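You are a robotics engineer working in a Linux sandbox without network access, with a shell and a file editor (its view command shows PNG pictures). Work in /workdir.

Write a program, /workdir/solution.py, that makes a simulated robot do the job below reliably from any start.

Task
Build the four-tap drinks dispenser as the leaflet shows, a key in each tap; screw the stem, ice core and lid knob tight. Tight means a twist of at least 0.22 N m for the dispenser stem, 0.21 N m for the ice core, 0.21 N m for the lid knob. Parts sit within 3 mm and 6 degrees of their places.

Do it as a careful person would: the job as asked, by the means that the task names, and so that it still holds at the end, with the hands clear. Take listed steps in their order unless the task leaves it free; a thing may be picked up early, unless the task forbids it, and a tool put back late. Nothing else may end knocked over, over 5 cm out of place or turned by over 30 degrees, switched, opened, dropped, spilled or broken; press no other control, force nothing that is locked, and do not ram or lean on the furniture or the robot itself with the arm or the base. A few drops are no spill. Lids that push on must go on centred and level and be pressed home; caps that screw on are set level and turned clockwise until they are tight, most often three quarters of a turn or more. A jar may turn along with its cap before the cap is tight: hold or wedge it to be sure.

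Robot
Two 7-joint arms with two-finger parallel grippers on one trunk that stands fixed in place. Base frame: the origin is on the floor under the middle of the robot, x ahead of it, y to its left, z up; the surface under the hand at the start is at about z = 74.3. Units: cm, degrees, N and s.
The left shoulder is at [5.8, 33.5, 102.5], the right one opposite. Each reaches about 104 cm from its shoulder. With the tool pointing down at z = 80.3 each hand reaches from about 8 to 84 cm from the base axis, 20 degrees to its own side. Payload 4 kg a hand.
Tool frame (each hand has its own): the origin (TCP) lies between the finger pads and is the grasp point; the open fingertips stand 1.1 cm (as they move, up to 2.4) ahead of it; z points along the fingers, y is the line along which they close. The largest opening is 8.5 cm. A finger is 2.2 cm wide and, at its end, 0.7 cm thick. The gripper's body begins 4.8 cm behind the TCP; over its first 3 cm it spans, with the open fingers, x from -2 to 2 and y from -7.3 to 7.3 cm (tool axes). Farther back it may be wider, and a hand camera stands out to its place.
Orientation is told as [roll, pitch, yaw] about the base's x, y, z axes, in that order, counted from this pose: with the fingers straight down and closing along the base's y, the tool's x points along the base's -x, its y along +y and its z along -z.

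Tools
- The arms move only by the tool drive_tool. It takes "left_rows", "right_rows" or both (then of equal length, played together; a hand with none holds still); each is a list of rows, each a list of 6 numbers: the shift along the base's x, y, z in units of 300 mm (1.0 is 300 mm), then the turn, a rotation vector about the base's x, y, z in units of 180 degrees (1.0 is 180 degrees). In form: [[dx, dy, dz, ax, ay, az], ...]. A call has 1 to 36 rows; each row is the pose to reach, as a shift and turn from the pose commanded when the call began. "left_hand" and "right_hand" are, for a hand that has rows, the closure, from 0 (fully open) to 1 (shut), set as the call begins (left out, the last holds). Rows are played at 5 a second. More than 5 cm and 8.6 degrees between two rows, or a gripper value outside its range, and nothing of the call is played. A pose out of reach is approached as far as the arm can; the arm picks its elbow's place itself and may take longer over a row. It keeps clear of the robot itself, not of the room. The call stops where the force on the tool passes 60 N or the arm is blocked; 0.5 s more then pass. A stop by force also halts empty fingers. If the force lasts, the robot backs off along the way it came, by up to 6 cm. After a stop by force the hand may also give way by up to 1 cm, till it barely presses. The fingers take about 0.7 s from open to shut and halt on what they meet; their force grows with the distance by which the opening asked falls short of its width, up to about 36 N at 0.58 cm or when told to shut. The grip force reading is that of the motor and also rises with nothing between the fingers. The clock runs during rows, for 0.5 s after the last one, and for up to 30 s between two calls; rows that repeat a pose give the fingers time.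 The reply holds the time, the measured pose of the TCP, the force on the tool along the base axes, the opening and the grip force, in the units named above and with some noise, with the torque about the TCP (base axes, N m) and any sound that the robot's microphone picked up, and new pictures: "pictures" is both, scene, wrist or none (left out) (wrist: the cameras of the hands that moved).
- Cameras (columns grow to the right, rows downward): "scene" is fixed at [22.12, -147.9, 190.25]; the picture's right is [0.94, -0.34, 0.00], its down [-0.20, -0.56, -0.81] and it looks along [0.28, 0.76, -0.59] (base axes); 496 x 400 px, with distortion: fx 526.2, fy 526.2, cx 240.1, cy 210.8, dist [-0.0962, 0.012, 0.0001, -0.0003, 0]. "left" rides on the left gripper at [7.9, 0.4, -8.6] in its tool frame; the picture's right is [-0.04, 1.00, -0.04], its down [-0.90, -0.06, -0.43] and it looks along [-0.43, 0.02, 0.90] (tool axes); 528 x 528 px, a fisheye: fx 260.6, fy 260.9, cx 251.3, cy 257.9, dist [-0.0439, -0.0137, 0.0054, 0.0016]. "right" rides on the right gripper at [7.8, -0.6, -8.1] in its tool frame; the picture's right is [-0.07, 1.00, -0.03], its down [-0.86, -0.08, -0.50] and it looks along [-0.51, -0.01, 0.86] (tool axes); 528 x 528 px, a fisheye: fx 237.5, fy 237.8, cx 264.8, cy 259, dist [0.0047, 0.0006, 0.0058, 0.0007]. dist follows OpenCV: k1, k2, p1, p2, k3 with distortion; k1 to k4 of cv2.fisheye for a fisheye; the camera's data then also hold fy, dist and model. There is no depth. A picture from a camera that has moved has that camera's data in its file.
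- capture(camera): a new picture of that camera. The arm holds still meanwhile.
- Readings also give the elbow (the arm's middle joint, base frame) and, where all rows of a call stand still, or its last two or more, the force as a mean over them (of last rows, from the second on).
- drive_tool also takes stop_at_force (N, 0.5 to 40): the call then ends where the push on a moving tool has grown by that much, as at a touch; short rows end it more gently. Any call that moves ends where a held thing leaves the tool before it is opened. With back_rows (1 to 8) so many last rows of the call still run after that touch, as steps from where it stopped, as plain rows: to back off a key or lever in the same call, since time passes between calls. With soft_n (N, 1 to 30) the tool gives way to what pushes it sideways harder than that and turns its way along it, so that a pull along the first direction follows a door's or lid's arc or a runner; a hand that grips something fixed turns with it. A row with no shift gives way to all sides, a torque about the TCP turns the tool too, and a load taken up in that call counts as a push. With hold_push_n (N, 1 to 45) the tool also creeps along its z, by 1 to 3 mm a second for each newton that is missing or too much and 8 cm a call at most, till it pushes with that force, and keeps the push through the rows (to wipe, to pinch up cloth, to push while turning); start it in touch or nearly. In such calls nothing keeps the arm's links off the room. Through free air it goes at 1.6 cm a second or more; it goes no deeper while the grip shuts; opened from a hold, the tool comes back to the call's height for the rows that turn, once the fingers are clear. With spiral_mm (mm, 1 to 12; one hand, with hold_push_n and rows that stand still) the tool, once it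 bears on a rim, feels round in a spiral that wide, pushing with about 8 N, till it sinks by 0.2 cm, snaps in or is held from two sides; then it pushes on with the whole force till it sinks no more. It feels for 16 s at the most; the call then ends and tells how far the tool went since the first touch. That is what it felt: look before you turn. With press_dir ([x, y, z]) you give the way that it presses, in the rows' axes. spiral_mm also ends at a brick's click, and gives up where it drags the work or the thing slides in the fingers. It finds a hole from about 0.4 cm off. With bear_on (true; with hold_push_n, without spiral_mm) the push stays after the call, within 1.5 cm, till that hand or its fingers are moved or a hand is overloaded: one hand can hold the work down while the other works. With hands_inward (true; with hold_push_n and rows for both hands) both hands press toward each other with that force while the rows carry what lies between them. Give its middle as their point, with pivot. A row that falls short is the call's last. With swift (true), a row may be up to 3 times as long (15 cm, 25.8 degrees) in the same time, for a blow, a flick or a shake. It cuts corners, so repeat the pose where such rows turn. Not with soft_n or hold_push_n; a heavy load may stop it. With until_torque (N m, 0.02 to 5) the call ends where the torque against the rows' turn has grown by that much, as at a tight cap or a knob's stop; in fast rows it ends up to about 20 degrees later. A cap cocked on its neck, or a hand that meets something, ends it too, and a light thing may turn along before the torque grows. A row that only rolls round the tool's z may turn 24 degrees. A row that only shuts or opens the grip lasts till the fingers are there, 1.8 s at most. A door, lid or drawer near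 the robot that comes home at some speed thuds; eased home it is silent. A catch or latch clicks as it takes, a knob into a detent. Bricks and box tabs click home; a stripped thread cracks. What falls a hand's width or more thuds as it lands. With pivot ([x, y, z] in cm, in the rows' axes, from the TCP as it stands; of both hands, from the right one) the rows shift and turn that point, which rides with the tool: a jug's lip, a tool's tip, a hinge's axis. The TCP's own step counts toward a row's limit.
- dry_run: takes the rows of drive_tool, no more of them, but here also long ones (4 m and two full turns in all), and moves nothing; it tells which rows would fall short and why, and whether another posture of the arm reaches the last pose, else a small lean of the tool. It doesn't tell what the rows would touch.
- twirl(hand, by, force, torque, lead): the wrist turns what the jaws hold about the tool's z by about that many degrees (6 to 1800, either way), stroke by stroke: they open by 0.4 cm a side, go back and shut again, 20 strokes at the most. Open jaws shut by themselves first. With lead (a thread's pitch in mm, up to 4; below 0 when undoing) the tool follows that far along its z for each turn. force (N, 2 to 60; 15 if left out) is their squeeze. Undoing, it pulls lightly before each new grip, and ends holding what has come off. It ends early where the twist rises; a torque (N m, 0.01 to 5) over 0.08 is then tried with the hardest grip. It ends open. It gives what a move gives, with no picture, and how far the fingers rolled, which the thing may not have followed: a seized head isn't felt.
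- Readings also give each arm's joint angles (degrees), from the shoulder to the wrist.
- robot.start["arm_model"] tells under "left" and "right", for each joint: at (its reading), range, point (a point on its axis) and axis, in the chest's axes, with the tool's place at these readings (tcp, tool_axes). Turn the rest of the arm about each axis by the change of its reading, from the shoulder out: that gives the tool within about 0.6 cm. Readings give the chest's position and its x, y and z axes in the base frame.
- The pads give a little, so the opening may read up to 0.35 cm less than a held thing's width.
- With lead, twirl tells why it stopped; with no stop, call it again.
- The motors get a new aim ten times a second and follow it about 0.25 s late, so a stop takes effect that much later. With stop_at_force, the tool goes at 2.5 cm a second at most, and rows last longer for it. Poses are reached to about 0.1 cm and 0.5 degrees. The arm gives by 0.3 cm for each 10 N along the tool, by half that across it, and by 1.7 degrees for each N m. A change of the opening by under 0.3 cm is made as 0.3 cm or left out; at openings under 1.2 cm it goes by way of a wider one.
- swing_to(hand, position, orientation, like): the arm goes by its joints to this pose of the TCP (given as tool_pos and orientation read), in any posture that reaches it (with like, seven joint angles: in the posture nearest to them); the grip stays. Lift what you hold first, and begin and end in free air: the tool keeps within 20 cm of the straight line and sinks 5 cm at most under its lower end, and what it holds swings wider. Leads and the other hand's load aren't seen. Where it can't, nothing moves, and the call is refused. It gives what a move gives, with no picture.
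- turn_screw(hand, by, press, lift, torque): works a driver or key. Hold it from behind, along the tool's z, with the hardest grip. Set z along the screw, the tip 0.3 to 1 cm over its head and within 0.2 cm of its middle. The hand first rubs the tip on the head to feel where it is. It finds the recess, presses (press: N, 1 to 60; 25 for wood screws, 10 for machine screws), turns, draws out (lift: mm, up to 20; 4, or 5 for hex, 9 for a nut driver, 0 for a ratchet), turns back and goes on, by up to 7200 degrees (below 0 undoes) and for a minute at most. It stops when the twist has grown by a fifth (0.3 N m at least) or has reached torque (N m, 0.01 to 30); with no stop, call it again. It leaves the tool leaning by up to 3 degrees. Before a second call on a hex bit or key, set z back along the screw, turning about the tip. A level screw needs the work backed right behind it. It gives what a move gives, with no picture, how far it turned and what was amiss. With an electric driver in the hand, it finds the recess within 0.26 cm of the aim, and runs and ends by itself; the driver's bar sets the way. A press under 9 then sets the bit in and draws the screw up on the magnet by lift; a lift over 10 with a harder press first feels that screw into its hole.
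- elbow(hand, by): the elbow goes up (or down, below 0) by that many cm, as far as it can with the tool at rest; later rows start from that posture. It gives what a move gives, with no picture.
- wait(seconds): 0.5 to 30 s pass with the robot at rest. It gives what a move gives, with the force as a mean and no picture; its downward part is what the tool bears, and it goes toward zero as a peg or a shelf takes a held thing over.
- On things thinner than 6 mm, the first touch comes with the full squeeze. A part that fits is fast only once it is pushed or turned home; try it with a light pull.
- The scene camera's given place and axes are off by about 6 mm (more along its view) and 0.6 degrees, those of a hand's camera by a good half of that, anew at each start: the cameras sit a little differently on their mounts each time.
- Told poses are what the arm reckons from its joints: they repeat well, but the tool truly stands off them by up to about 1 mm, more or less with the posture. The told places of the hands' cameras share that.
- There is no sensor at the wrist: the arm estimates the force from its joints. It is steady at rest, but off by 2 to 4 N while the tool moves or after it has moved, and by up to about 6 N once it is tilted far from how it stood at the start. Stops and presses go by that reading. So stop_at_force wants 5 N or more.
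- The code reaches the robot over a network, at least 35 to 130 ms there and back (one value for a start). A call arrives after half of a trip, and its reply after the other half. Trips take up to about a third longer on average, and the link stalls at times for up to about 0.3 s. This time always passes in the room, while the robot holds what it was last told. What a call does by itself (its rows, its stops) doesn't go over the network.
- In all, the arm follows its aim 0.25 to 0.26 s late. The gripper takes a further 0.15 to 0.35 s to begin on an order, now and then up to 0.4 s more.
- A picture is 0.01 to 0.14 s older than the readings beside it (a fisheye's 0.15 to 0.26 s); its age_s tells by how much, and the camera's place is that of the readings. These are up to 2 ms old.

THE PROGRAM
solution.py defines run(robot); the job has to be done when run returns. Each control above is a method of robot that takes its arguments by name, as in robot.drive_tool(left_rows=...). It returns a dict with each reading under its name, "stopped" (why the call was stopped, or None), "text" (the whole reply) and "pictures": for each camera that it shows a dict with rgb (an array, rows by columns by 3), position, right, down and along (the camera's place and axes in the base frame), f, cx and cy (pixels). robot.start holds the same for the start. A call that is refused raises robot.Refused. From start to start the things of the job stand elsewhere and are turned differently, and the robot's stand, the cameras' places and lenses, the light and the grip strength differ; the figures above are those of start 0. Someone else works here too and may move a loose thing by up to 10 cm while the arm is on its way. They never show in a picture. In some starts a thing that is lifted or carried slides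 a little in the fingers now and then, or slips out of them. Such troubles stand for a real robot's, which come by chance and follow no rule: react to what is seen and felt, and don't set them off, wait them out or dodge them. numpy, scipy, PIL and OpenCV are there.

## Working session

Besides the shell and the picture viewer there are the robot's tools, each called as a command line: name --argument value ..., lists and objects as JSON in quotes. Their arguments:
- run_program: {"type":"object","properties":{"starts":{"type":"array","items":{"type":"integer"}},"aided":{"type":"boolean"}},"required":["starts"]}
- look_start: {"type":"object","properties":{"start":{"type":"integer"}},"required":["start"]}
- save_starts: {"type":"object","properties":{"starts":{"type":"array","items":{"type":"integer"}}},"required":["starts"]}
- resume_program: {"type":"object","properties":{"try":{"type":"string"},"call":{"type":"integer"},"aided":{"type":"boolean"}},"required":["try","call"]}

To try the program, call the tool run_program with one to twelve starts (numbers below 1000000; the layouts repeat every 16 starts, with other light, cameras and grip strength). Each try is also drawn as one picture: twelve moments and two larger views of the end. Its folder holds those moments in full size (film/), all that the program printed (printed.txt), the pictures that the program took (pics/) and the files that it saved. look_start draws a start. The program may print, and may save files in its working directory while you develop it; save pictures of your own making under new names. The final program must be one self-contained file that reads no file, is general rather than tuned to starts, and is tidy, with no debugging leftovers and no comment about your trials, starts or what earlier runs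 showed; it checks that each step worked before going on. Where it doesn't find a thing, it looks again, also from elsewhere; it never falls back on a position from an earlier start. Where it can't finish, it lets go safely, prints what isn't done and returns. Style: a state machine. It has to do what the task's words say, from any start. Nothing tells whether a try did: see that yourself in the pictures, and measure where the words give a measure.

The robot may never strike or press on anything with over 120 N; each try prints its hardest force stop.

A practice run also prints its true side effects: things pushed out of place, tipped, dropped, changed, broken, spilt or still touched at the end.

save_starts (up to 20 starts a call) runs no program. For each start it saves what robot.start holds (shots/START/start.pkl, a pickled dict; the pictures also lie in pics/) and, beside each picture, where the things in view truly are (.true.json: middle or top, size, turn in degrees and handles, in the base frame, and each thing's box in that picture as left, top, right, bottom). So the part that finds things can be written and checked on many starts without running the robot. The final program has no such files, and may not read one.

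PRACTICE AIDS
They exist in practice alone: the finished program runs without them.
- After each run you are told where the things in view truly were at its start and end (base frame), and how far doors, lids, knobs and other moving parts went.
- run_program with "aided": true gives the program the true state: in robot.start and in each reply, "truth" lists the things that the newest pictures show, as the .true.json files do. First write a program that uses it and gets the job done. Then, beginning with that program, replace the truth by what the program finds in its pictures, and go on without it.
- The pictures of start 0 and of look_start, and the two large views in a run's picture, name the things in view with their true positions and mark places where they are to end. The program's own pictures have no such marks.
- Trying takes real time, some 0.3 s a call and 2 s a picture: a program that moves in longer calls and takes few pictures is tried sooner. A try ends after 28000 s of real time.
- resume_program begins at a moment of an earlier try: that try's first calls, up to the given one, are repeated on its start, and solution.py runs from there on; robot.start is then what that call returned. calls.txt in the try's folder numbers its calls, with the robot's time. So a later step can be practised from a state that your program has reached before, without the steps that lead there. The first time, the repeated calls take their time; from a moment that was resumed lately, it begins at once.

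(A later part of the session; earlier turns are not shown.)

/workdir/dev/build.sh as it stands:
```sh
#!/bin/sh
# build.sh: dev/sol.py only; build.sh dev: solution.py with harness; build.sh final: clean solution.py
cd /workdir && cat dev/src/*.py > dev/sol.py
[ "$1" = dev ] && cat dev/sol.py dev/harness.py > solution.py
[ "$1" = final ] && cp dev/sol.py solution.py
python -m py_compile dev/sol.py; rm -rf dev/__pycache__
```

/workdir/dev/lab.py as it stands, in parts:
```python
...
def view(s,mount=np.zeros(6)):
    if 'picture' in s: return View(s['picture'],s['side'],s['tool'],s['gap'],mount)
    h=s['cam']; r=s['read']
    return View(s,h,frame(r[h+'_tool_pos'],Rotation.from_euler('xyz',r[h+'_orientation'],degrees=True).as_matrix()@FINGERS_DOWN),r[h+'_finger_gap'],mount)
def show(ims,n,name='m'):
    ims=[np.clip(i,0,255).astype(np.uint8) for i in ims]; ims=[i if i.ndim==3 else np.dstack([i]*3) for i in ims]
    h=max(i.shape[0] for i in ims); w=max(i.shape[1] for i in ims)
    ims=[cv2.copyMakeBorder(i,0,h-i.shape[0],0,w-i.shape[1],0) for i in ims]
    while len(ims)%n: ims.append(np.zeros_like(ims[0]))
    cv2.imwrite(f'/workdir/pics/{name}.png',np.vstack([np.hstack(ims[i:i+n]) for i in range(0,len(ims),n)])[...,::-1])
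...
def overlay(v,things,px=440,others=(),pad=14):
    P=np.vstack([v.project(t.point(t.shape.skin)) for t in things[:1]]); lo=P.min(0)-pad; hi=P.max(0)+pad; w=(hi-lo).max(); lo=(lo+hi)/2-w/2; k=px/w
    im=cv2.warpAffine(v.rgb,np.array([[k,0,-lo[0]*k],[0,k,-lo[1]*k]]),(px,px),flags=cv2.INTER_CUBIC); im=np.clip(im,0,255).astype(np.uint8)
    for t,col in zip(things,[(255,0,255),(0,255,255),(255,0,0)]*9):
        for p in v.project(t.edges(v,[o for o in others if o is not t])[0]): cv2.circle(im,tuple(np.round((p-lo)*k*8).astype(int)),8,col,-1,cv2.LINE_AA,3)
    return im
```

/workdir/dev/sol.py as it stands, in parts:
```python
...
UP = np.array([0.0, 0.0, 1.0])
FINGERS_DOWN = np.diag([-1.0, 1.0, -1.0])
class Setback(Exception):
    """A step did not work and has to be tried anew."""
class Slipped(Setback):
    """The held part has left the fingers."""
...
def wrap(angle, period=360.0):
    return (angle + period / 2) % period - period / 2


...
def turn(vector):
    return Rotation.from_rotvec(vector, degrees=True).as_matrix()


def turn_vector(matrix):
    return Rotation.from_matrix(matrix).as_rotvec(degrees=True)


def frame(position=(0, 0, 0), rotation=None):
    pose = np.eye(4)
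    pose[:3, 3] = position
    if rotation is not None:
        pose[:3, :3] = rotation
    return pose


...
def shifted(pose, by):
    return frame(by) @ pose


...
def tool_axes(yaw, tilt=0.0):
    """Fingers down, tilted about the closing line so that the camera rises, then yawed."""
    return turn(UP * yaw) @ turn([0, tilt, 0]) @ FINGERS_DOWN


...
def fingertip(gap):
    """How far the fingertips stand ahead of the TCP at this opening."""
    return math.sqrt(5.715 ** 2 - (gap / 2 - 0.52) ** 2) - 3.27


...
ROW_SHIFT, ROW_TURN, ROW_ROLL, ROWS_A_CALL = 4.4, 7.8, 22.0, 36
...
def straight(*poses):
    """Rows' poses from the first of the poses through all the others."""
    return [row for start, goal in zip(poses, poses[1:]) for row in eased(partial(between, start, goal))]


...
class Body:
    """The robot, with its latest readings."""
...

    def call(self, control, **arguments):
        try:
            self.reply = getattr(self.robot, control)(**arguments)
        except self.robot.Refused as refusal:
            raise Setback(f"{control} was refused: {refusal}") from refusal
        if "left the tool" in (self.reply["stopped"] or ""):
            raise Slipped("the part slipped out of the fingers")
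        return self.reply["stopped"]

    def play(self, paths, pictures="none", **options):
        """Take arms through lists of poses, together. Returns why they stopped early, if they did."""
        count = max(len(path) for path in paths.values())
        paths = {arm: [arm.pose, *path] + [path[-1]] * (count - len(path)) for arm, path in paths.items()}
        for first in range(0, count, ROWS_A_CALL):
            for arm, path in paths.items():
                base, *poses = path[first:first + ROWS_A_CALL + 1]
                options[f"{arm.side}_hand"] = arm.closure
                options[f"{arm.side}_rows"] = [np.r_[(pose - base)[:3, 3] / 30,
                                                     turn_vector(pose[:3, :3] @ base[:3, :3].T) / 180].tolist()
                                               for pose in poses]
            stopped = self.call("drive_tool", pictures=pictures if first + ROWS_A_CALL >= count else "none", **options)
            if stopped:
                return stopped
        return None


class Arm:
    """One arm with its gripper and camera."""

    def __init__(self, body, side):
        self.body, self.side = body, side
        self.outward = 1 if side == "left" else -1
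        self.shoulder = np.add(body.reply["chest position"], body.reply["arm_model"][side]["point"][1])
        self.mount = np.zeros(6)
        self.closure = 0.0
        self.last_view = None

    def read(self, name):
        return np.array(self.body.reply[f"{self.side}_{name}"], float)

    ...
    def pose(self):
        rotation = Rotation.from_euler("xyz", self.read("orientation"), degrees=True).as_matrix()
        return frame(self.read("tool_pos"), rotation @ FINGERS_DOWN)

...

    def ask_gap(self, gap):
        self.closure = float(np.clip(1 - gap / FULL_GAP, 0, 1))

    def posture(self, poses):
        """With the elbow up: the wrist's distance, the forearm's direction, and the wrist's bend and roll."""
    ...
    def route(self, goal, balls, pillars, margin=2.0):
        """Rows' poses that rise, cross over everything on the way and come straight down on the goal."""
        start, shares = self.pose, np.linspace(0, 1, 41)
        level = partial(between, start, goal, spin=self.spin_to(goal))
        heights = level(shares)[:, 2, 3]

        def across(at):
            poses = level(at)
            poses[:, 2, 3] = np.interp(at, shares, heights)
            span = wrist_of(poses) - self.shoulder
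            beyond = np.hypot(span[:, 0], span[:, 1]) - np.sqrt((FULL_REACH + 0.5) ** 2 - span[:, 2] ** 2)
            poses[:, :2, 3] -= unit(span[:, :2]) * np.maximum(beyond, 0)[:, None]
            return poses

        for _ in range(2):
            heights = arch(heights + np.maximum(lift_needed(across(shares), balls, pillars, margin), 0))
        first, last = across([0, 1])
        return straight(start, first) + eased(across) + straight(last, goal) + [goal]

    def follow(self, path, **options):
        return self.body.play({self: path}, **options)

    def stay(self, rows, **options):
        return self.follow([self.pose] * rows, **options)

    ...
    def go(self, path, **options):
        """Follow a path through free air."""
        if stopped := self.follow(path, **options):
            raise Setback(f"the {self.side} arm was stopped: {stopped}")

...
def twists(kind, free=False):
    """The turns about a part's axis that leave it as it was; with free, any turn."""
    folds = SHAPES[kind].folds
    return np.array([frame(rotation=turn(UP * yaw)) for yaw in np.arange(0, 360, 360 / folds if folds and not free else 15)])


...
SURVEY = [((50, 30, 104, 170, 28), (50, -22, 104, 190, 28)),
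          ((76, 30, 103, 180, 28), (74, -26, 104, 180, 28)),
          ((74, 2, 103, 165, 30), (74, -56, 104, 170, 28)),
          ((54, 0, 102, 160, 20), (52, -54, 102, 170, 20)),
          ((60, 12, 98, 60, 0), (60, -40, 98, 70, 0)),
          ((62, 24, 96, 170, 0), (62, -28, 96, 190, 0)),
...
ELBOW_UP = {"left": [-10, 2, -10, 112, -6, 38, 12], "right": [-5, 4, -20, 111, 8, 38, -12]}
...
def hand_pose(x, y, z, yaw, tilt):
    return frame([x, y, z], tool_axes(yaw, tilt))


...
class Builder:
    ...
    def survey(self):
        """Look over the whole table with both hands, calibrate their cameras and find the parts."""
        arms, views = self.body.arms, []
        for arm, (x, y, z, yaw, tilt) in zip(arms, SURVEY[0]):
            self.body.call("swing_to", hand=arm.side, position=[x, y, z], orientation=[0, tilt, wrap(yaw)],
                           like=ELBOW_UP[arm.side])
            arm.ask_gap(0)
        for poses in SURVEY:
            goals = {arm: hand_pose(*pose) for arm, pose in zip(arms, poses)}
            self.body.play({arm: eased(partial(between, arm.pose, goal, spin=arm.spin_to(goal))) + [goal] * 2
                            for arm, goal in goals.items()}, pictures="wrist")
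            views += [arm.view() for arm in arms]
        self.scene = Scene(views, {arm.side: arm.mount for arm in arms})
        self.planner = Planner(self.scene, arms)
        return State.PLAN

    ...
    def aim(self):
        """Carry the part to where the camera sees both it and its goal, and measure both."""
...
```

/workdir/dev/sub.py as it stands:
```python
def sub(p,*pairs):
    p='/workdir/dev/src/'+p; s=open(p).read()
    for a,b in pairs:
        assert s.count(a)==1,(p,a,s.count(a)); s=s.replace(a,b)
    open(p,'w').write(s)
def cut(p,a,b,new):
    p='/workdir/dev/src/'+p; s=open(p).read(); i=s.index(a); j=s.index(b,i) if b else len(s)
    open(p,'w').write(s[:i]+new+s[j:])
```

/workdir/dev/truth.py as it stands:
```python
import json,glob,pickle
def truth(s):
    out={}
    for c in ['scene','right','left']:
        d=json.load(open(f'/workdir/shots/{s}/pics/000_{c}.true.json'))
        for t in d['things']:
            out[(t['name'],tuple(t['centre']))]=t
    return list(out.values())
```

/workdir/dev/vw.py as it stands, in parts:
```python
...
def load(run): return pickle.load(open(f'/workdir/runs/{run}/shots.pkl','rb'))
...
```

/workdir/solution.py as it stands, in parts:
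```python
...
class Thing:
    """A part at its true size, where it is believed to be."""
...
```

View /workdir/runs/014_start6/film.png

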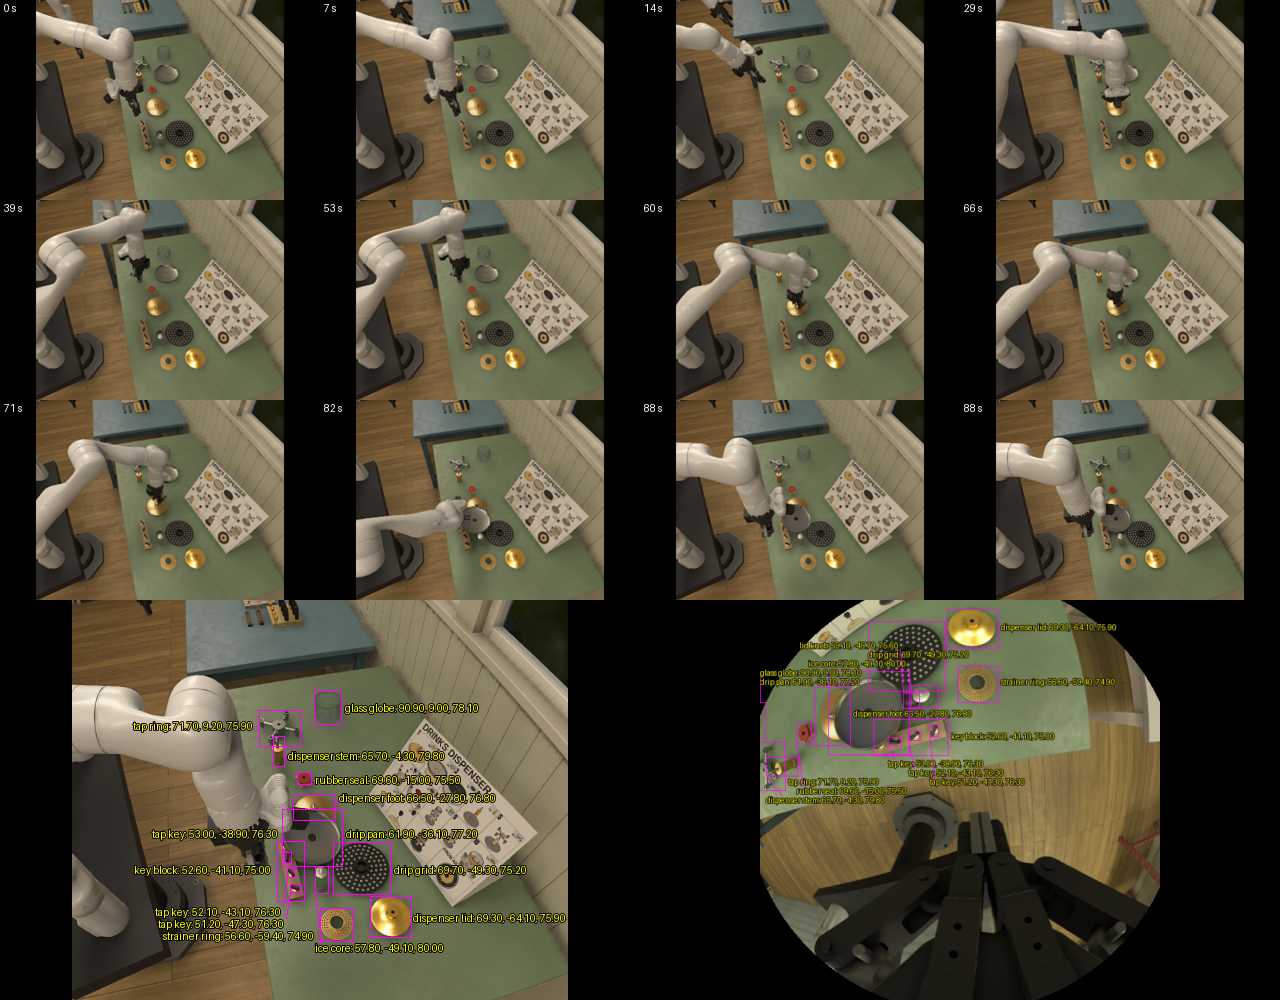

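```bash
cd /workdir/dev && cat >> lab.py <<'E'
def pk(run):
    out=[]; 
    with open(glob.glob(f'/workdir/runs/{run}/shots.pk')[0],'rb') as f:
        while True:
            try: out.append(pickle.load(f))
            except EOFError: return out
_shots=shots
def shots(run): return _shots(run) if os.path.exists(f'/workdir/runs/{run}/shots.pkl') else [s for s in pk(run) if s['state']=='survey']
def pv(s): return view(s,s['mount'])
def mine(s):
    t=[Thing(k,p,s['size']) for k,p,w,m in s['things'] if m]
    if t and s['held'] is not None: t[0].pose=s['tool']@s['held']
    return t
E
cat > v.py <<'E'
"""v.py run:n,n,... [run:n..] [-z]: pictures of a run (with -z zoomed on the part with its overlay)"""
from lab import *
ims=[]; Z='-z' in sys.argv
for a in sys.argv[1:]:
    if ':' not in a: continue
    run,ns=a.split(':'); S=pk(run.replace('_','_start'))
    for n in map(int,ns.split(',')):
        s=S[n]; im=overlay(pv(s),mine(s),400,pad=30) if Z and mine(s) else s['picture']['rgb'].copy()
        cv2.putText(im,f"{run}:{n} {s['state']} {s['kind']}",(4,14),0,.45,(255,255,0)); ims.append(im)
show(ims,min(4,len(ims)))
E
python v.py 014_6:19,20 014_9:23,24; grep -A8 'PLAN drip pan' ../runs/014_start9/log.txt | cut -c1-160; grep -h 'gap' ../runs/00[56]_start0/printed.txt | head -12 | cut -c1-200; python - <<'E'
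from lab import *
for r,ns in(('014_start6',(19,20)),('014_start9',(23,24))):
    S=pk(r)
    for n in ns: print([(t['centre'],t['tilt']) for t in S[n]['truth'] if t['name']=='drip pan'],mine(S[n])[0].middle)
E
grep -n 'pan' ../runs/005_start0/solution.py | head
```

```text
PLAN drip pan left [82.17  2.68 74.43] -> seat [ 65.22 -29.05  76.04] tilt 38 cost 1.0
   c28 t96.4 l 20  [73.79 1.59 81.46] [0.0 37.9 105.0] F[-0.5 2.6 -2.2] T[-0.61 0.06 -0.14] g6.48/0.1 q[-4 69 -43 58 7 43 63]  
   fit v[22] drip pan m0.76 d[ 0.06 -0.04  0.  ] err[ 0.04 -0.07  0.01] tilt 0
   c29 t98.6 l 7  [73.85 1.49 77.54] [0.0 37.9 105.0] F[-0.9 1.2 -2.4] T[-0.47 -0.04 0.08] g2.38/0.1 q[-4 73 -42 58 8 40 65]  
   c30 t100.4 l 6  [73.73 1.47 77.44] [0.0 37.9 105.0] F[-0.5 0.7 -2.8] T[-0.47 -0.01 0.08] g0.29/34.0 q[-4 73 -42 58 8 39 65]  
   fit v[23] drip pan m0.76 d[-0.2   0.63  0.  ] err[ 0.04 -0.04  0.01] tilt 0
   c31 t104.4 l 16  [56.75 -16.66 83.92] [0.1 38.0 89.8] F[-1.4 2.4 -5.1] T[-0.63 0.33 0.04] g0.29/34.6 q[11 62 -43 71 8 34 57]  
   fit v[24] foot m0.57 d[-0.01 -0.1  -0.  ] err[ 0.01 -0.15 -0.07] tilt 0
   c32 t106.6 l 7  [56.69 -28.73 83.53] [-0.1 38.1 90.0] F[-1.1 0.2 -5.2] T[-0.43 0.24 -0.01] g0.29/34.2 q[27 69 -39 50 8 41 50]  
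at rim r t 10.7 [74.35, -19.34, 77.25] [0.1, 30.0, -179.9] F [-0.94, -0.25, -0.01] T [0.15, 0.0, 0.06] gap 2.43 0.0 q [ 15  53   2  85  26  14 -38] 
grip r t 13.1 [74.35, -19.33, 77.27] [-0.2, 30.0, 180.0] F [-1.0, -0.13, -0.02] T [0.26, -0.01, 0.03] gap 0.48 34.1 q [ 15  53   2  85  26  14 -38] 
lift r t 15.9 [74.4, -19.4, 84.28] [-0.1, 30.0, 180.0] F [0.51, 0.88, -2.4] T [0.21, 0.19, -0.28] gap 0.48 33.6 q [ 13  47  -3  83  24  22 -34] 
stopped r t 22.7 [70.64, 0.38, 78.74] [-0.1, 30.0, 180.0] F [-0.2, -0.6, -0.5] T [0.33, 0.0, -0.06] gap 0.48 33.1 q [ 38  57   8  73  22  27 -53] stopped in row 13 (right hand): the force on the tool 
at hub r t 30.7 [72.59, 10.38, 78.24] [0.1, 30.1, -149.8] F [-0.07, -1.61, -1.13] T [0.37, 0.11, -0.01] gap 5.49 0.0 q [ 30  63 -10  59  20  29 -17] 
grip r t 32.9 [72.58, 10.38, 78.25] [0.1, 30.1, -149.8] F [-0.21, -1.57, -0.97] T [0.33, 0.09, -0.01] gap 3.6 35.2 q [ 30  63 -10  59  20  29 -17] 
lift r t 35.7 [72.6, 10.44, 85.25] [0.1, 30.1, -149.8] F [0.54, -0.78, -2.57] T [0.46, 0.08, -0.22] gap 3.6 35.4 q [ 29  58 -12  57  19  36 -15] 
stopped r t 42.1 [70.62, -8.11, 80.06] [0.3, 30.2, -149.7] F [-1.4, -0.3, -0.4] T [0.05, -0.1, -0.34] gap 3.57 35.3 q [ 10  51 -16  86  21  15  -5] stopped in row 13 (right hand): the force on the too
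dragged r t 47.8 [68.59, -22.31, 80.23] [-0.7, 30.5, -149.9] F [0.82, 9.06, 0.78] T [0.45, 0.09, -0.12] gap 3.57 35.3 q [-14  50 -27  96  24  12   8] 
SHORT r t 50.4 [68.59, -22.3, 80.18] [-0.7, 30.6, -149.9] F [0.65, 0.29, -0.9] T [0.23, 0.09, -0.14] gap 5.97 0.1 q [-14  50 -27  96  24  12   8] 
SHORT r t 51.7 [68.52, -23.15, 94.01] [0.2, 30.0, -149.8] F [0.1, 0.7, 0.4] T [-0.05, 0.11, -0.2] gap 5.97 0.0 q [-20  38 -37  89  19  31  12] 
 r t 73.7 [69.33, -21.89, 88.0] [0.2, 0.0, 0.0] F [1.22, 0.25, -0.57] T [0.18, 0.38, -0.09] gap 8.52 0.1 q [ -6  62 -49  50  42  82 150] 
[([84.2, -6.8, 74.9], 0)] [84.09 -7.01 74.87]
[([60.1, -37.9, 79.9], 6)] [ 60.15 -38.24  81.12]
[([82.0, 3.3, 75.2], 0)] [82.24  2.63 75.21]
[([65.2, -17.1, 81.5], 1)] [ 65.23 -17.12  81.67]
92:    c=T(b,'drip pan')
95:        b.move(h,P+4*Z,grip=cl(2.5)); c=T(b,'drip pan')
97:    b.move(h,grip=1,hold=5); b.show(h,'grip'); T(b,'drip pan')
98:    b.move(h,P+7*Z,step=1,hold=4); b.show(h,'lift'); c=T(b,'drip pan'); b.snap(h,'pan')
100:    b.move(h,b.P[h]+(f-c)*[1,1,0],step=2,hold=2); b.snap(h,'over'); T(b,'drip pan'); T(b,'dispenser foot')
101:    r=b.move(h,b.P[h]-6.5*Z,step=.5,stop_at_force=6); extra(r); T(b,'drip pan'); b.snap(h,'down')
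```

View /workdir/pics/m.png

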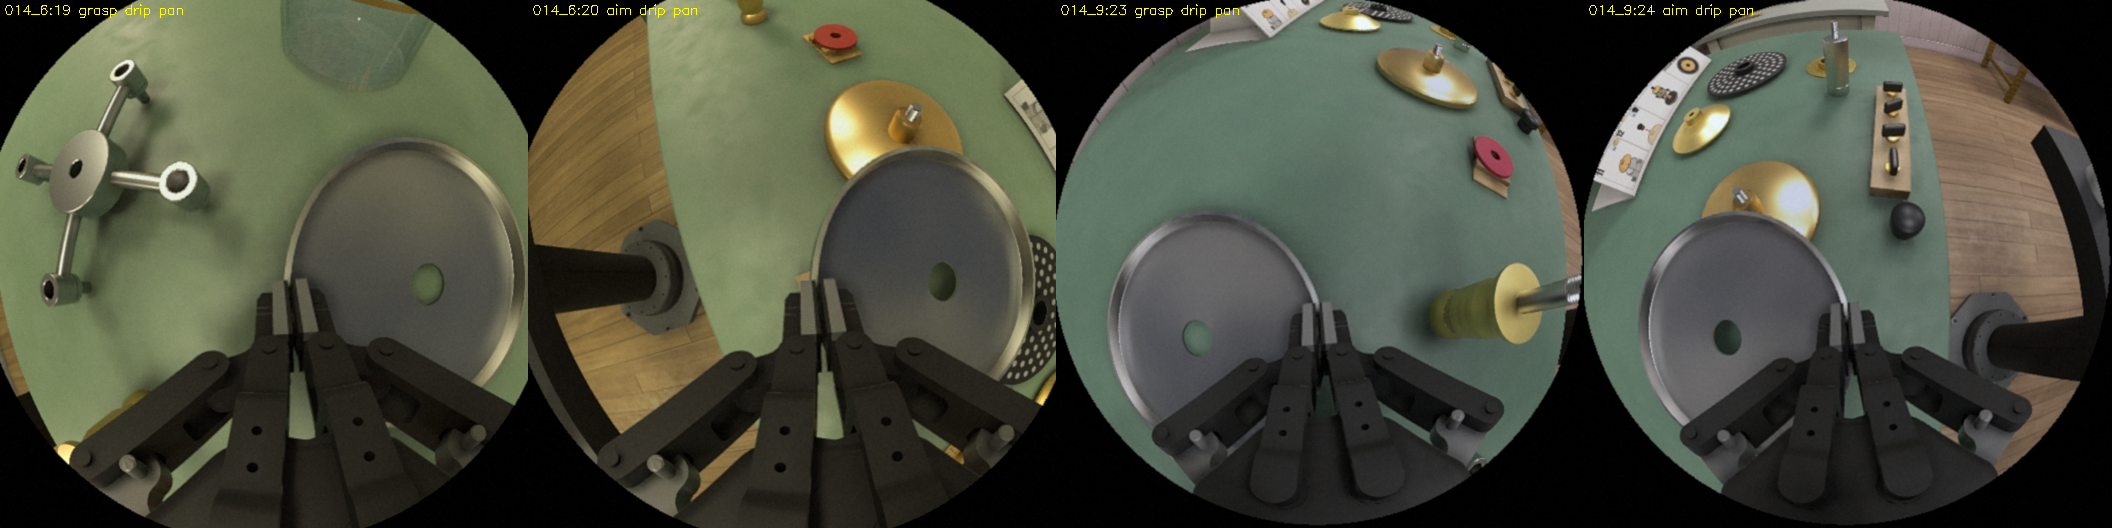

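```bash
cd /workdir/dev && python - <<'E'
from sub import *
cut('60_arms.py','    def call(self','class Arm','''    def call(self, control, **arguments):
        try:
            self.reply = getattr(self.robot, control)(**arguments)
        except self.robot.Refused as refusal:
            raise Setback(f"{control} was refused: {refusal}") from refusal
        return self.reply["stopped"]

    def play(self, paths, pictures="none", **options):
        """Take arms through lists of poses, together. Returns why they stopped early, if they did."""
        count = max(len(path) for path in paths.values())
        paths = {arm: path + [path[-1]] * (count - len(path)) for arm, path in paths.items()}
        for first in range(0, count, ROWS_A_CALL):
            last = min(first + ROWS_A_CALL, count)
            for arm, path in paths.items():
                options[f"{arm.side}_hand"] = arm.closure
                options[f"{arm.side}_rows"] = [arm.row(pose) for pose in path[first:last]]
            stopped = self.call("drive_tool", pictures=pictures if last == count else "none", **options)
            for arm, path in paths.items():
                strayed = np.linalg.norm((arm.pose - path[last - 1])[:3, 3]) > 0.8
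                arm.aim = arm.pose if stopped or strayed or "hold_push_n" in options else path[last - 1]
            if stopped and "left the tool" in stopped:
                raise Slipped("it slipped out of the fingers")
            if stopped:
                return stopped
        return None


''')
sub('60_arms.py',('''        self.last_view = None
''','''        self.aim = self.pose
        self.last_view = None
'''),('''    def ask_gap''','''    def row(self, pose):
        """A pose as a shift and a turn from the one that the arm was last told."""
        return np.r_[(pose - self.aim)[:3, 3] / 30, turn_vector(pose[:3, :3] @ self.aim[:3, :3].T) / 180].tolist()

    def ask_gap'''),("[self.pose] * rows","[self.aim] * rows"),("start, shares = self.pose,","start, shares = self.aim,"),
('''    def follow(self''','''    def swing(self, pose, joints):
        """Go to a pose by the joints, in the posture nearest to the given one."""
        orientation = Rotation.from_matrix(pose[:3, :3] @ FINGERS_DOWN).as_euler("xyz", degrees=True)
        self.body.call("swing_to", hand=self.side, position=pose[:3, 3].tolist(), orientation=orientation.tolist(),
                       like=joints)
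        self.aim = self.pose

    def follow(self'''))
sub('80_machine.py',('''        for arm, (x, y, z, yaw, tilt) in zip(arms, SURVEY[0]):
            self.body.call("swing_to", hand=arm.side, position=[x, y, z], orientation=[0, tilt, wrap(yaw)],
                           like=ELBOW_UP[arm.side])
''','''        for arm, pose in zip(arms, SURVEY[0]):
            arm.swing(hand_pose(*pose), ELBOW_UP[arm.side])
'''))
E
./build.sh; cat > x_pan.py <<'E'
def run(robot):
    np.set_printoptions(precision=2,suppress=True,linewidth=200)
    body=Body(robot); log=open('log.txt','w',buffering=1); arm=body.arms[1]
    body.arms[0].swing(hand_pose(44,50,108,180,5),ELBOW_UP['left'])
    arm.swing(hand_pose(60,-15,100,190,10),ELBOW_UP['right'])
    def T():
        t=[t for t in robot.capture(camera='scene')['truth'] if t['name']=='drip pan'][0]; return np.array([*t['centre'][:2],t['foot_top_z'][0]]),t['tilt'],t['size'][0]/16.8
    def err(): 
        p,a=arm.pose,arm.aim; return np.r_[(p-a)[:3,3],turn_vector(p[:3,:3]@a[:3,:3].T)]
    for G in (hand_pose(65,-29,92,195,0),):
        arm.go(straight(arm.aim,shifted(G,[-5,0,1]),shifted(G,UP),G)); print('arrive',err(),file=log)
        for i in range(6): arm.stay(1); print(' stay',body.reply['time_s'],err(),file=log)
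        for i in range(5): arm.go([shifted(arm.aim,-.18*k*UP) for k in (1,2,3)]); print(' down',err(),file=log)
        for d in ([.05,0,0],[.05,0,0],[0,.05,0],[0,.05,0],[-.1,0,0],[0,-.1,0]): arm.go([shifted(arm.aim,d)]*2); print(' step',d,err(),file=log)
        for i in range(3): arm.stay(8); print(' stay',body.reply['time_s'],err(),file=log)
    for tilt,tips,across in ((30,.45,.55),(30,.3,.55),(30,.3,-.9),(20,.3,.4),(45,.3,.8),(45,.3,0)):
        at,_,size=T()
        grip=frame([0,8.15*size,tips*size+(1.1-across)*math.sin(math.radians(tilt))],tool_axes(0,tilt))@frame([across,0,-fingertip(.3)])
        P=frame(at)@twists('drip pan')@grip; r=arm.posture(P)[0]; P=P[np.abs(r-66).argmin()]
        arm.ask_gap(2.3); arm.go(straight(arm.aim,shifted(arm.aim,max(0,92-arm.aim[2,3])*UP),shifted(P,[-3,0,15]),shifted(P,3*UP),P)); arm.ask_gap(0); arm.stay(6)
        print(tilt,tips,across,'gap',arm.gap,arm.read('grasp_force'),arm.read('ft_force'),arm.pose[2,3]-at[2],T(),file=log)
        try:
            U=shifted(P,2.5*UP); arm.go(straight(P,U)); print('  up',arm.gap,T(),file=log)
            for k in range(2):
                arm.go(straight(U,shifted(U,[0,2,2]),U,shifted(U,[0,2,2]),U)+[U]*5); print('  shake',arm.gap,T(),file=log)
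            arm.go(straight(U,P))
        except Setback as e: print('  ',e,T(),file=log)
        arm.ask_gap(2.3); arm.stay(3)
E
cat sol.py x_pan.py > ../solution.py
```

```text
(no output)
```

run_program --starts '[6]' --aided true

```text
start 6: the program ran to its end; ended at 159 s after 95 calls; force stops 0; side effects: none; picture: runs/015_start6/film.png
truly, at the start (base frame, cm): dispenser foot middle [66.3, -27.9, 76.8], turned -64.0 degrees; drip pan middle [84.1, -6.8, 74.9], turned -109.0 degrees; drip grid middle [69.3, -48.7, 75.2], turned -86.0 degrees; tap ring middle [71.7, 9.2, 75.9], turned -48.0 degrees; tap key middle [54.0, -34.9, 76.3], turned -80.0 degrees; tap key middle [53.1, -39.0, 76.3], turned -136.0 degrees; tap key middle [52.1, -43.1, 76.3], turned -77.0 degrees; tap key middle [51.2, -47.3, 76.3], turned -49.0 degrees; rubber seal middle [69.6, -15.0, 75.5], turned -106.0 degrees; glass globe middle [90.9, 9.0, 78.1], turned -75.0 degrees; strainer ring middle [56.6, -59.4, 74.9], turned -81.0 degrees; dispenser lid middle [69.3, -64.1, 75.9], turned -85.0 degrees; dispenser stem middle [65.7, -4.3, 79.8], turned -109.0 degrees; ice core middle [57.8, -49.1, 80.0], turned -106.0 degrees; lid knob middle [59.4, -44.6, 75.6], turned -134.0 degrees; key block middle [52.6, -41.1, 75.0], turned -103.0 degrees
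truly, at the end (base frame, cm): dispenser foot middle [66.3, -27.9, 76.8], turned -64.0 degrees; drip pan middle [84.0, -12.8, 74.9], turned -99.0 degrees; drip grid middle [69.3, -48.7, 75.2], turned -86.0 degrees; tap ring middle [71.7, 9.2, 75.9], turned -48.0 degrees; tap key middle [54.0, -34.9, 76.3], turned -80.0 degrees; tap key middle [53.1, -39.0, 76.3], turned -136.0 degrees; tap key middle [52.1, -43.1, 76.3], turned -77.0 degrees; tap key middle [51.2, -47.3, 76.3], turned -49.0 degrees; rubber seal middle [69.6, -15.0, 75.5], turned -106.0 degrees; glass globe middle [90.9, 9.0, 78.1], turned -75.0 degrees; strainer ring middle [56.6, -59.4, 74.9], turned -81.0 degrees; dispenser lid middle [69.3, -64.1, 75.9], turned -85.0 degrees; dispenser stem middle [65.7, -4.3, 79.8], turned -109.0 degrees; ice core middle [57.8, -49.1, 80.0], turned -106.0 degrees; lid knob middle [59.4, -44.6, 75.6], turned -134.0 degrees; seal rest middle [69.3, -14.9, 74.7], turned -94.0 degrees
```

```bash
cd /workdir && cat runs/015_start6/log.txt | sed 's/array//g; s/, 0.98[0-9]*)//'
```

```text
arrive [ 0.   -0.04 -0.01  0.17 -0.26  0.2 ]
 stay 17.8 [-0.02 -0.04  0.01  0.17 -0.26  0.2 ]
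 stay 18.6 [-0.02 -0.04  0.01  0.17 -0.26  0.2 ]
 stay 19.3 [-0.02 -0.04  0.01  0.17 -0.26  0.2 ]
 stay 20.1 [-0.02 -0.04  0.01  0.17 -0.26  0.2 ]
 stay 20.8 [-0.02 -0.04  0.01  0.17 -0.26  0.2 ]
 stay 21.6 [-0.02 -0.04  0.01  0.17 -0.26  0.2 ]
 down [-0.02 -0.04  0.01  0.15 -0.17  0.2 ]
 down [-0.06  0.   -0.02  0.15 -0.17  0.2 ]
 down [ 0.01  0.    0.04  0.15 -0.17  0.2 ]
 down [-0.03  0.03  0.03  0.17 -0.26  0.2 ]
 down [ 0.02  0.01 -0.03  0.15 -0.17  0.2 ]
 step [0.05, 0, 0] [-0.02  0.01  0.    0.17 -0.26  0.2 ]
 step [0.05, 0, 0] [-0.07  0.01 -0.01  0.17 -0.26  0.2 ]
 step [0, 0.05, 0] [-0.03  0.06 -0.01  0.17 -0.26  0.2 ]
 step [0, 0.05, 0] [-0.03  0.01 -0.01  0.17 -0.26  0.2 ]
 step [-0.1, 0, 0] [-0.02  0.05  0.01  0.17 -0.26  0.2 ]
 step [0, -0.1, 0] [-0.06  0.05  0.02  0.17 -0.26  0.2 ]
 stay 35.4 [-0.06  0.06  0.02  0.17 -0.26  0.2 ]
 stay 37.6 [-0.06  0.06  0.02  0.17 -0.26  0.2 ]
 stay 39.8 [-0.06  0.06  0.02  0.17 -0.26  0.2 ]
30 0.45 0.55 gap 0.22 32.4 [ 1.7  0.1 -4.1] 3.1000000000000085 (([84.1, -6.7, 74.1]), 0
  up 0.3 (([84.1, -6.9, 74.6]), 5
  shake 0.3 (([84.1, -6.9, 74.5]), 6
  shake 0.3 (([84.1, -6.9, 74.4]), 6
30 0.3 0.55 gap 0.0 29.7 [0.3 0.2 0.4] 2.950000000000003 (([ 84.8, -13.3,  74.1]), 0
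  up 0.0 (([ 84.8, -13.3,  74.1]), 0
  shake 0.0 (([ 84.8, -13.3,  74.1]), 0
  shake 0.0 (([ 84.8, -13.3,  74.1]), 0
30 0.3 -0.9 gap 0.22 32.0 [0.5 0.6 1.4] 3.030000000000001 (([ 84.1, -12.6,  74.1]), 0
  up 0.3 (([ 84.1, -12.6,  76.2]), 1
  shake 0.3 (([ 84.1, -12.6,  76.2]), 1
  shake 0.3 (([ 84.1, -12.8,  74.8]), 4
20 0.3 0.4 gap 0.48 34.8 [-1.3  0.2 -3.3] 3.010000000000005 (([ 84.2, -12.5,  74.1]), 0
  up 0.48 (([ 84.2, -12.6,  76.6]), 0
  shake 0.48 (([ 84.2, -12.6,  76.6]), 0
  shake 0.48 (([ 84.2, -12.6,  76.6]), 0
45 0.3 0.8 gap 0.3 31.5 [ 0.4 -1.2 -1.4] 2.7900000000000063 (([ 84.3, -12.6,  74.1]), 0
  up 0.3 (([ 84.2, -12.6,  76.3]), 1
  shake 0.3 (([ 84.2, -12.6,  76.4]), 1
  shake 0.3 (([ 84.2, -12.6,  76.4]), 1
45 0.3 0 gap 0.37 33.0 [-1.9 -2.5 -2.5] 2.8200000000000074 (([ 84. , -12.9,  74.1]), 0
  up 0.37 (([ 84. , -12.9,  76.5]), 0
  shake 0.37 (([ 84. , -12.9,  76.6]), 0
  shake 0.37 (([ 84. , -12.9,  76.6]), 0
```

```bash
cd /workdir/dev && python - <<'E'
s=open('x_pan.py').read()
a=s.index("    for G in"); b=s.index("    for tilt,tips")
s=s[:a]+'''    for tilt,gap in ((0,0),(0,2.3),(0,4.5),(20,2.3),(45,2.3)):
        G=hand_pose(58,-14,78.3,200 if tilt<30 else 130,tilt); arm.ask_gap(gap)
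        arm.go(straight(arm.aim,shifted(G,5*UP),G)); arm.follow([shifted(G,-z*UP) for z in np.arange(0,2.5,.1)],stop_at_force=6)
        print('touch',tilt,arm.gap,arm.pose[2,3],arm.read('ft_force'),'model',arm.pose[2,3]-fingertip(arm.gap)*math.cos(math.radians(tilt))-1.1*math.sin(math.radians(tilt)),file=log); arm.go(straight(arm.aim,shifted(G,5*UP)))
    print(body.reply['stopped'],file=log)
'''+s[b:]
s=s.replace("((30,.45,.55),(30,.3,.55),(30,.3,-.9),(20,.3,.4),(45,.3,.8),(45,.3,0))","((30,.3,.55),(30,.3,.55),(30,.3,0),(30,.3,1.1),(38,.3,.55),(45,.3,.8),(10,.3,.2))")
s=s.replace("shifted(P,3*UP),P)); arm.ask_gap(0)","shifted(P,.5*UP))); arm.follow([shifted(P,-z*UP) for z in np.arange(-.5,1,.1)],stop_at_force=6); print('below plan',P[2,3]-arm.pose[2,3],file=log); P=shifted(arm.aim,.05*UP); arm.go([P]); arm.ask_gap(0)")
open('x_pan.py','w').write(s)
E
cat sol.py x_pan.py > ../solution.py
```

```text
(no output)
```

run_program --starts '[6]' --aided true

```text
start 6: the program ran to its end; ended at 201 s after 107 calls; force stops 0; side effects: none; picture: runs/016_start6/film.png
truly, at the start (base frame, cm): dispenser foot middle [66.3, -27.9, 76.8], turned -64.0 degrees; drip pan middle [84.1, -6.8, 74.9], turned -109.0 degrees; drip grid middle [69.3, -48.7, 75.2], turned -86.0 degrees; tap ring middle [71.7, 9.2, 75.9], turned -48.0 degrees; tap key middle [54.0, -34.9, 76.3], turned -80.0 degrees; tap key middle [53.1, -39.0, 76.3], turned -136.0 degrees; tap key middle [52.1, -43.1, 76.3], turned -77.0 degrees; tap key middle [51.2, -47.3, 76.3], turned -49.0 degrees; rubber seal middle [69.6, -15.0, 75.5], turned -106.0 degrees; glass globe middle [90.9, 9.0, 78.1], turned -75.0 degrees; strainer ring middle [56.6, -59.4, 74.9], turned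 -81.0 degrees; dispenser lid middle [69.3, -64.1, 75.9], turned -85.0 degrees; dispenser stem middle [65.7, -4.3, 79.8], turned -109.0 degrees; ice core middle [57.8, -49.1, 80.0], turned -106.0 degrees; lid knob middle [59.4, -44.6, 75.6], turned -134.0 degrees; key block middle [52.6, -41.1, 75.0], turned -103.0 degrees
truly, at the end (base frame, cm): dispenser foot middle [66.3, -27.9, 76.8], turned -64.0 degrees; drip pan middle [83.7, -6.2, 74.9], turned -106.0 degrees; drip grid middle [69.3, -48.7, 75.2], turned -86.0 degrees; tap ring middle [71.7, 9.2, 75.9], turned -48.0 degrees; tap key middle [54.0, -34.9, 76.3], turned -80.0 degrees; tap key middle [53.1, -39.0, 76.3], turned -136.0 degrees; tap key middle [52.1, -43.1, 76.3], turned -77.0 degrees; tap key middle [51.2, -47.3, 76.3], turned -49.0 degrees; rubber seal middle [69.6, -15.0, 75.5], turned -106.0 degrees; glass globe middle [90.9, 9.0, 78.1], turned -75.0 degrees; strainer ring middle [56.6, -59.4, 74.9], turned -81.0 degrees; dispenser lid middle [69.3, -64.1, 75.9], turned -85.0 degrees; dispenser stem middle [65.7, -4.3, 79.8], turned -109.0 degrees; ice core middle [57.8, -49.1, 80.0], turned -106.0 degrees; lid knob middle [59.4, -44.6, 75.6], turned -134.0 degrees; seal rest middle [69.3, -14.9, 74.7], turned -94.0 degrees
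```

```bash
cd /workdir && cat runs/016_start6/log.txt | sed 's/array//g; s/, 0.98[0-9]*)//; s/\(\.[0-9][0-9]\)[0-9]*/\1/g'
```

```text
touch 0 0.0 76.5 [-1.  -0.6  0.8] model 74.07
touch 0 2.29 76.51 [-1.2  0.  -3.2] model 74.09
touch 0 4.48 76.3 [-1.4 -1.6 -0.8] model 74.11
touch 20 2.29 76.75 [-1.3  0.1  0. ] model 74.10
touch 45 2.29 76.59 [-1.   1.1 -2.1] model 74.10
None
below plan 0.04
30 0.3 0.55 gap 0.22 31.9 [-0.4  1.6  0.8] 2.93 (([84.1, -6.9, 74.1]), 0
  up 0.3 (([84.1, -6.8, 76.4]), 1
  shake 0.3 (([84.1, -6.9, 76.3]), 1
  shake 0.3 (([84.1, -6.9, 76.2]), 1
below plan 0.04
30 0.3 0.55 gap 0.22 31.9 [-0.5 -0.4 -0.3] 2.94 (([84. , -6.9, 74.1]), 0
  up 0.3 (([84. , -6.8, 76.3]), 1
   it slipped out of the fingers (([83.6, -5.4, 74.1]), 0
below plan 0.06
30 0.3 0 gap 0.3 31.2 [-3.1  0.5  0.1] 2.93 (([83.5, -5.3, 74.1]), 0
  up 0.3 (([83.5, -5.4, 76.5]), 0
  shake 0.3 (([83.6, -5.4, 76.4]), 0
  shake 0.3 (([83.5, -5.4, 76.4]), 0
below plan 0.03
30 0.3 1.1 gap 0.3 31.8 [ 0.  -1.2 -1.7] 2.94 (([83.8, -5.3, 74.1]), 0
  up 0.3 (([83.8, -5.4, 75.9]), 2
  shake 0.3 (([83.8, -5.3, 76. ]), 2
  shake 0.3 (([83.8, -5.3, 75.9]), 2
below plan 0.06
38 0.3 0.55 gap 0.44 34.0 [-2.6 -2.7 -0.8] 2.85 (([83.8, -5.3, 74. ]), 1
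   it slipped out of the fingers (([83.8, -5.3, 74.1]), 0
below plan 0.05
45 0.3 0.8 gap 0.33 32.8 [-2.1 -2.8 -0.8] 2.79 (([83.2, -5.9, 74.1]), 0
  up 0.33 (([83.3, -5.9, 76. ]), 2
  shake 0.33 (([83.3, -5.9, 75.9]), 2
  shake 0.33 (([83.3, -5.9, 75.8]), 2
below plan 0.05
10 0.3 0.2 gap 0.41 33.3 [-1.5  0.1 -2.2] 2.85 (([83.6, -6.2, 74.1]), 1
  up 0.41 (([83.6, -6.2, 76.5]), 0
  shake 0.41 (([83.6, -6.2, 76.6]), 0
  shake 0.41 (([83.6, -6.2, 76.5]), 0
```

```bash
cd /workdir/dev && cat > x_pan.py <<'E'
def run(robot):
    np.set_printoptions(precision=2,suppress=True,linewidth=200)
    body=Body(robot); log=open('log.txt','w',buffering=1); arm=body.arms[1]
    body.arms[0].swing(hand_pose(44,50,108,180,5),ELBOW_UP['left'])
    arm.swing(hand_pose(60,-15,100,190,10),ELBOW_UP['right'])
    def T():
        t=[t for t in robot.capture(camera='right')['truth'] if t['name']=='drip pan'][0]; return np.array([*t['centre'][:2],t['foot_top_z'][0]]),t['centre'][2],t['size'][0]/16.8
    for tilt,across,tips in ((0,0,.36),(0,0,.5),(10,0,.36),(20,0,.36),(30,-.3,.36),(45,-.3,.36)):
      for yaw in (0,4,8,12):
        at,z0,size=T()
        grip=frame([0,8.2*size,tips*size+(1.1-across)*math.sin(math.radians(tilt))],tool_axes(0,tilt))@frame([across,0,-fingertip(.3)])
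        P=frame(at,turn(UP*((285 if tilt<15 else 260)+yaw)))@grip
        arm.ask_gap(2.3); arm.go(straight(arm.aim,shifted(arm.aim,2*UP),shifted(P,2*UP) if arm.aim[2,3]<90 else shifted(P,14*UP),shifted(P,2*UP)))
        at2=T()[0]; P=shifted(P,at2-at); arm.go(straight(arm.aim,shifted(P,2*UP),P)); arm.ask_gap(0); arm.stay(6); out=[tilt,tips,'gap',arm.gap,float(arm.read('grasp_force'))]
        try:
            U=shifted(P,2.5*UP); arm.go(straight(P,U)); out+=['up',arm.gap,round(T()[1]-z0-2.5,1)]
            arm.go(straight(U,shifted(U,[0,2,3]),U,shifted(U,[0,2,3]),U)+[U]*15); out+=['shake',arm.gap,round(T()[1]-z0-2.5,1)]
            arm.go(straight(U,P))
        except Setback as e: out+=[str(e)]
        print(*out,file=log)
        arm.ask_gap(2.3); arm.stay(3)
E
cat sol.py x_pan.py > ../solution.py
```

```text
(no output)
```

run_program --starts '[13]' --aided true

```text
start 13: the program ran to its end; ended at 183 s after 170 calls; force stops 0; side effects: none; picture: runs/017_start13/film.png
truly, at the start (base frame, cm): dispenser foot middle [65.3, -27.9, 75.9], turned -84.0 degrees; drip pan middle [80.5, -10.5, 73.8], turned -96.0 degrees; drip grid middle [70.8, -52.1, 74.2], turned -93.0 degrees; tap ring middle [67.1, 7.6, 74.9], turned -39.0 degrees; tap key middle [47.5, -33.3, 75.3], turned 179.0 degrees; tap key middle [47.1, -37.7, 75.3], turned -150.0 degrees; tap key middle [46.7, -42.2, 75.3], turned -115.0 degrees; tap key middle [46.2, -46.7, 75.3], turned -157.0 degrees; rubber seal middle [54.4, -21.0, 74.5], turned 86.0 degrees; glass globe middle [89.7, 6.8, 77.3], turned -107.0 degrees; strainer ring middle [47.2, -57.8, 73.8], turned -92.0 degrees; dispenser lid middle [69.0, -69.4, 75.0], turned -115.0 degrees; dispenser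 stem middle [60.0, -7.9, 79.1], turned -104.0 degrees; ice core middle [53.0, -49.1, 79.3], turned -102.0 degrees; lid knob middle [56.6, -44.4, 74.6], turned -80.0 degrees; key block middle [46.9, -40.0, 73.9], turned -95.0 degrees
truly, at the end (base frame, cm): dispenser foot middle [65.3, -27.9, 75.9], turned -84.0 degrees; drip pan middle [80.5, -10.5, 73.8], turned -96.0 degrees; drip grid middle [70.8, -52.1, 74.2], turned -93.0 degrees; tap ring middle [67.1, 7.6, 74.9], turned -39.0 degrees; tap key middle [47.5, -33.3, 75.3], turned 179.0 degrees; tap key middle [47.1, -37.7, 75.3], turned -150.0 degrees; tap key middle [46.7, -42.2, 75.3], turned -115.0 degrees; tap key middle [46.2, -46.7, 75.3], turned -157.0 degrees; rubber seal middle [54.4, -21.0, 74.5], turned 86.0 degrees; glass globe middle [89.7, 6.8, 77.3], turned -107.0 degrees; strainer ring middle [47.2, -57.8, 73.8], turned -92.0 degrees; dispenser lid middle [69.0, -69.4, 75.0], turned -115.0 degrees; dispenser stem middle [60.0, -7.9, 79.1], turned -104.0 degrees; ice core middle [53.0, -49.1, 79.3], turned -102.0 degrees; lid knob middle [56.6, -44.4, 74.6], turned -80.0 degrees; seal rest middle [54.1, -21.1, 73.6], turned -85.0 degrees
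```

```bash
cd /workdir && cat runs/017_start13/log.txt
```

```text
0 0.36 gap 0.0 31.1 drive_tool was refused: row 1 steps farther than a row can; nothing moved
0 0.36 gap 0.0 30.6 drive_tool was refused: row 1 steps farther than a row can; nothing moved
0 0.36 gap 0.0 31.2 drive_tool was refused: row 1 steps farther than a row can; nothing moved
0 0.36 gap 0.0 31.2 drive_tool was refused: row 1 steps farther than a row can; nothing moved
0 0.5 gap 0.0 31.0 drive_tool was refused: row 1 steps farther than a row can; nothing moved
0 0.5 gap 0.0 31.5 drive_tool was refused: row 1 steps farther than a row can; nothing moved
0 0.5 gap 0.0 30.7 drive_tool was refused: row 1 steps farther than a row can; nothing moved
0 0.5 gap 0.0 31.3 drive_tool was refused: row 1 steps farther than a row can; nothing moved
10 0.36 gap 0.0 31.3 drive_tool was refused: row 1 steps farther than a row can; nothing moved
10 0.36 gap 0.0 31.5 drive_tool was refused: row 1 steps farther than a row can; nothing moved
10 0.36 gap 0.0 31.3 drive_tool was refused: row 1 steps farther than a row can; nothing moved
10 0.36 gap 0.0 31.1 drive_tool was refused: row 1 steps farther than a row can; nothing moved
20 0.36 gap 0.0 31.5 drive_tool was refused: row 1 steps farther than a row can; nothing moved
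20 0.36 gap 0.0 31.1 drive_tool was refused: row 1 steps farther than a row can; nothing moved
20 0.36 gap 0.0 31.8 drive_tool was refused: row 1 steps farther than a row can; nothing moved
20 0.36 gap 0.0 30.9 drive_tool was refused: row 1 steps farther than a row can; nothing moved
30 0.36 gap 0.0 31.4 drive_tool was refused: row 1 steps farther than a row can; nothing moved
30 0.36 gap 0.0 31.2 drive_tool was refused: row 1 steps farther than a row can; nothing moved
30 0.36 gap 0.0 31.4 drive_tool was refused: row 1 steps farther than a row can; nothing moved
30 0.36 gap 0.0 31.0 drive_tool was refused: row 1 steps farther than a row can; nothing moved
45 0.36 gap 0.0 31.3 drive_tool was refused: row 1 steps farther than a row can; nothing moved
45 0.36 gap 0.0 31.6 drive_tool was refused: row 1 steps farther than a row can; nothing moved
45 0.36 gap 0.0 31.4 drive_tool was refused: row 1 steps farther than a row can; nothing moved
45 0.36 gap 0.0 31.2 drive_tool was refused: row 1 steps farther than a row can; nothing moved
```

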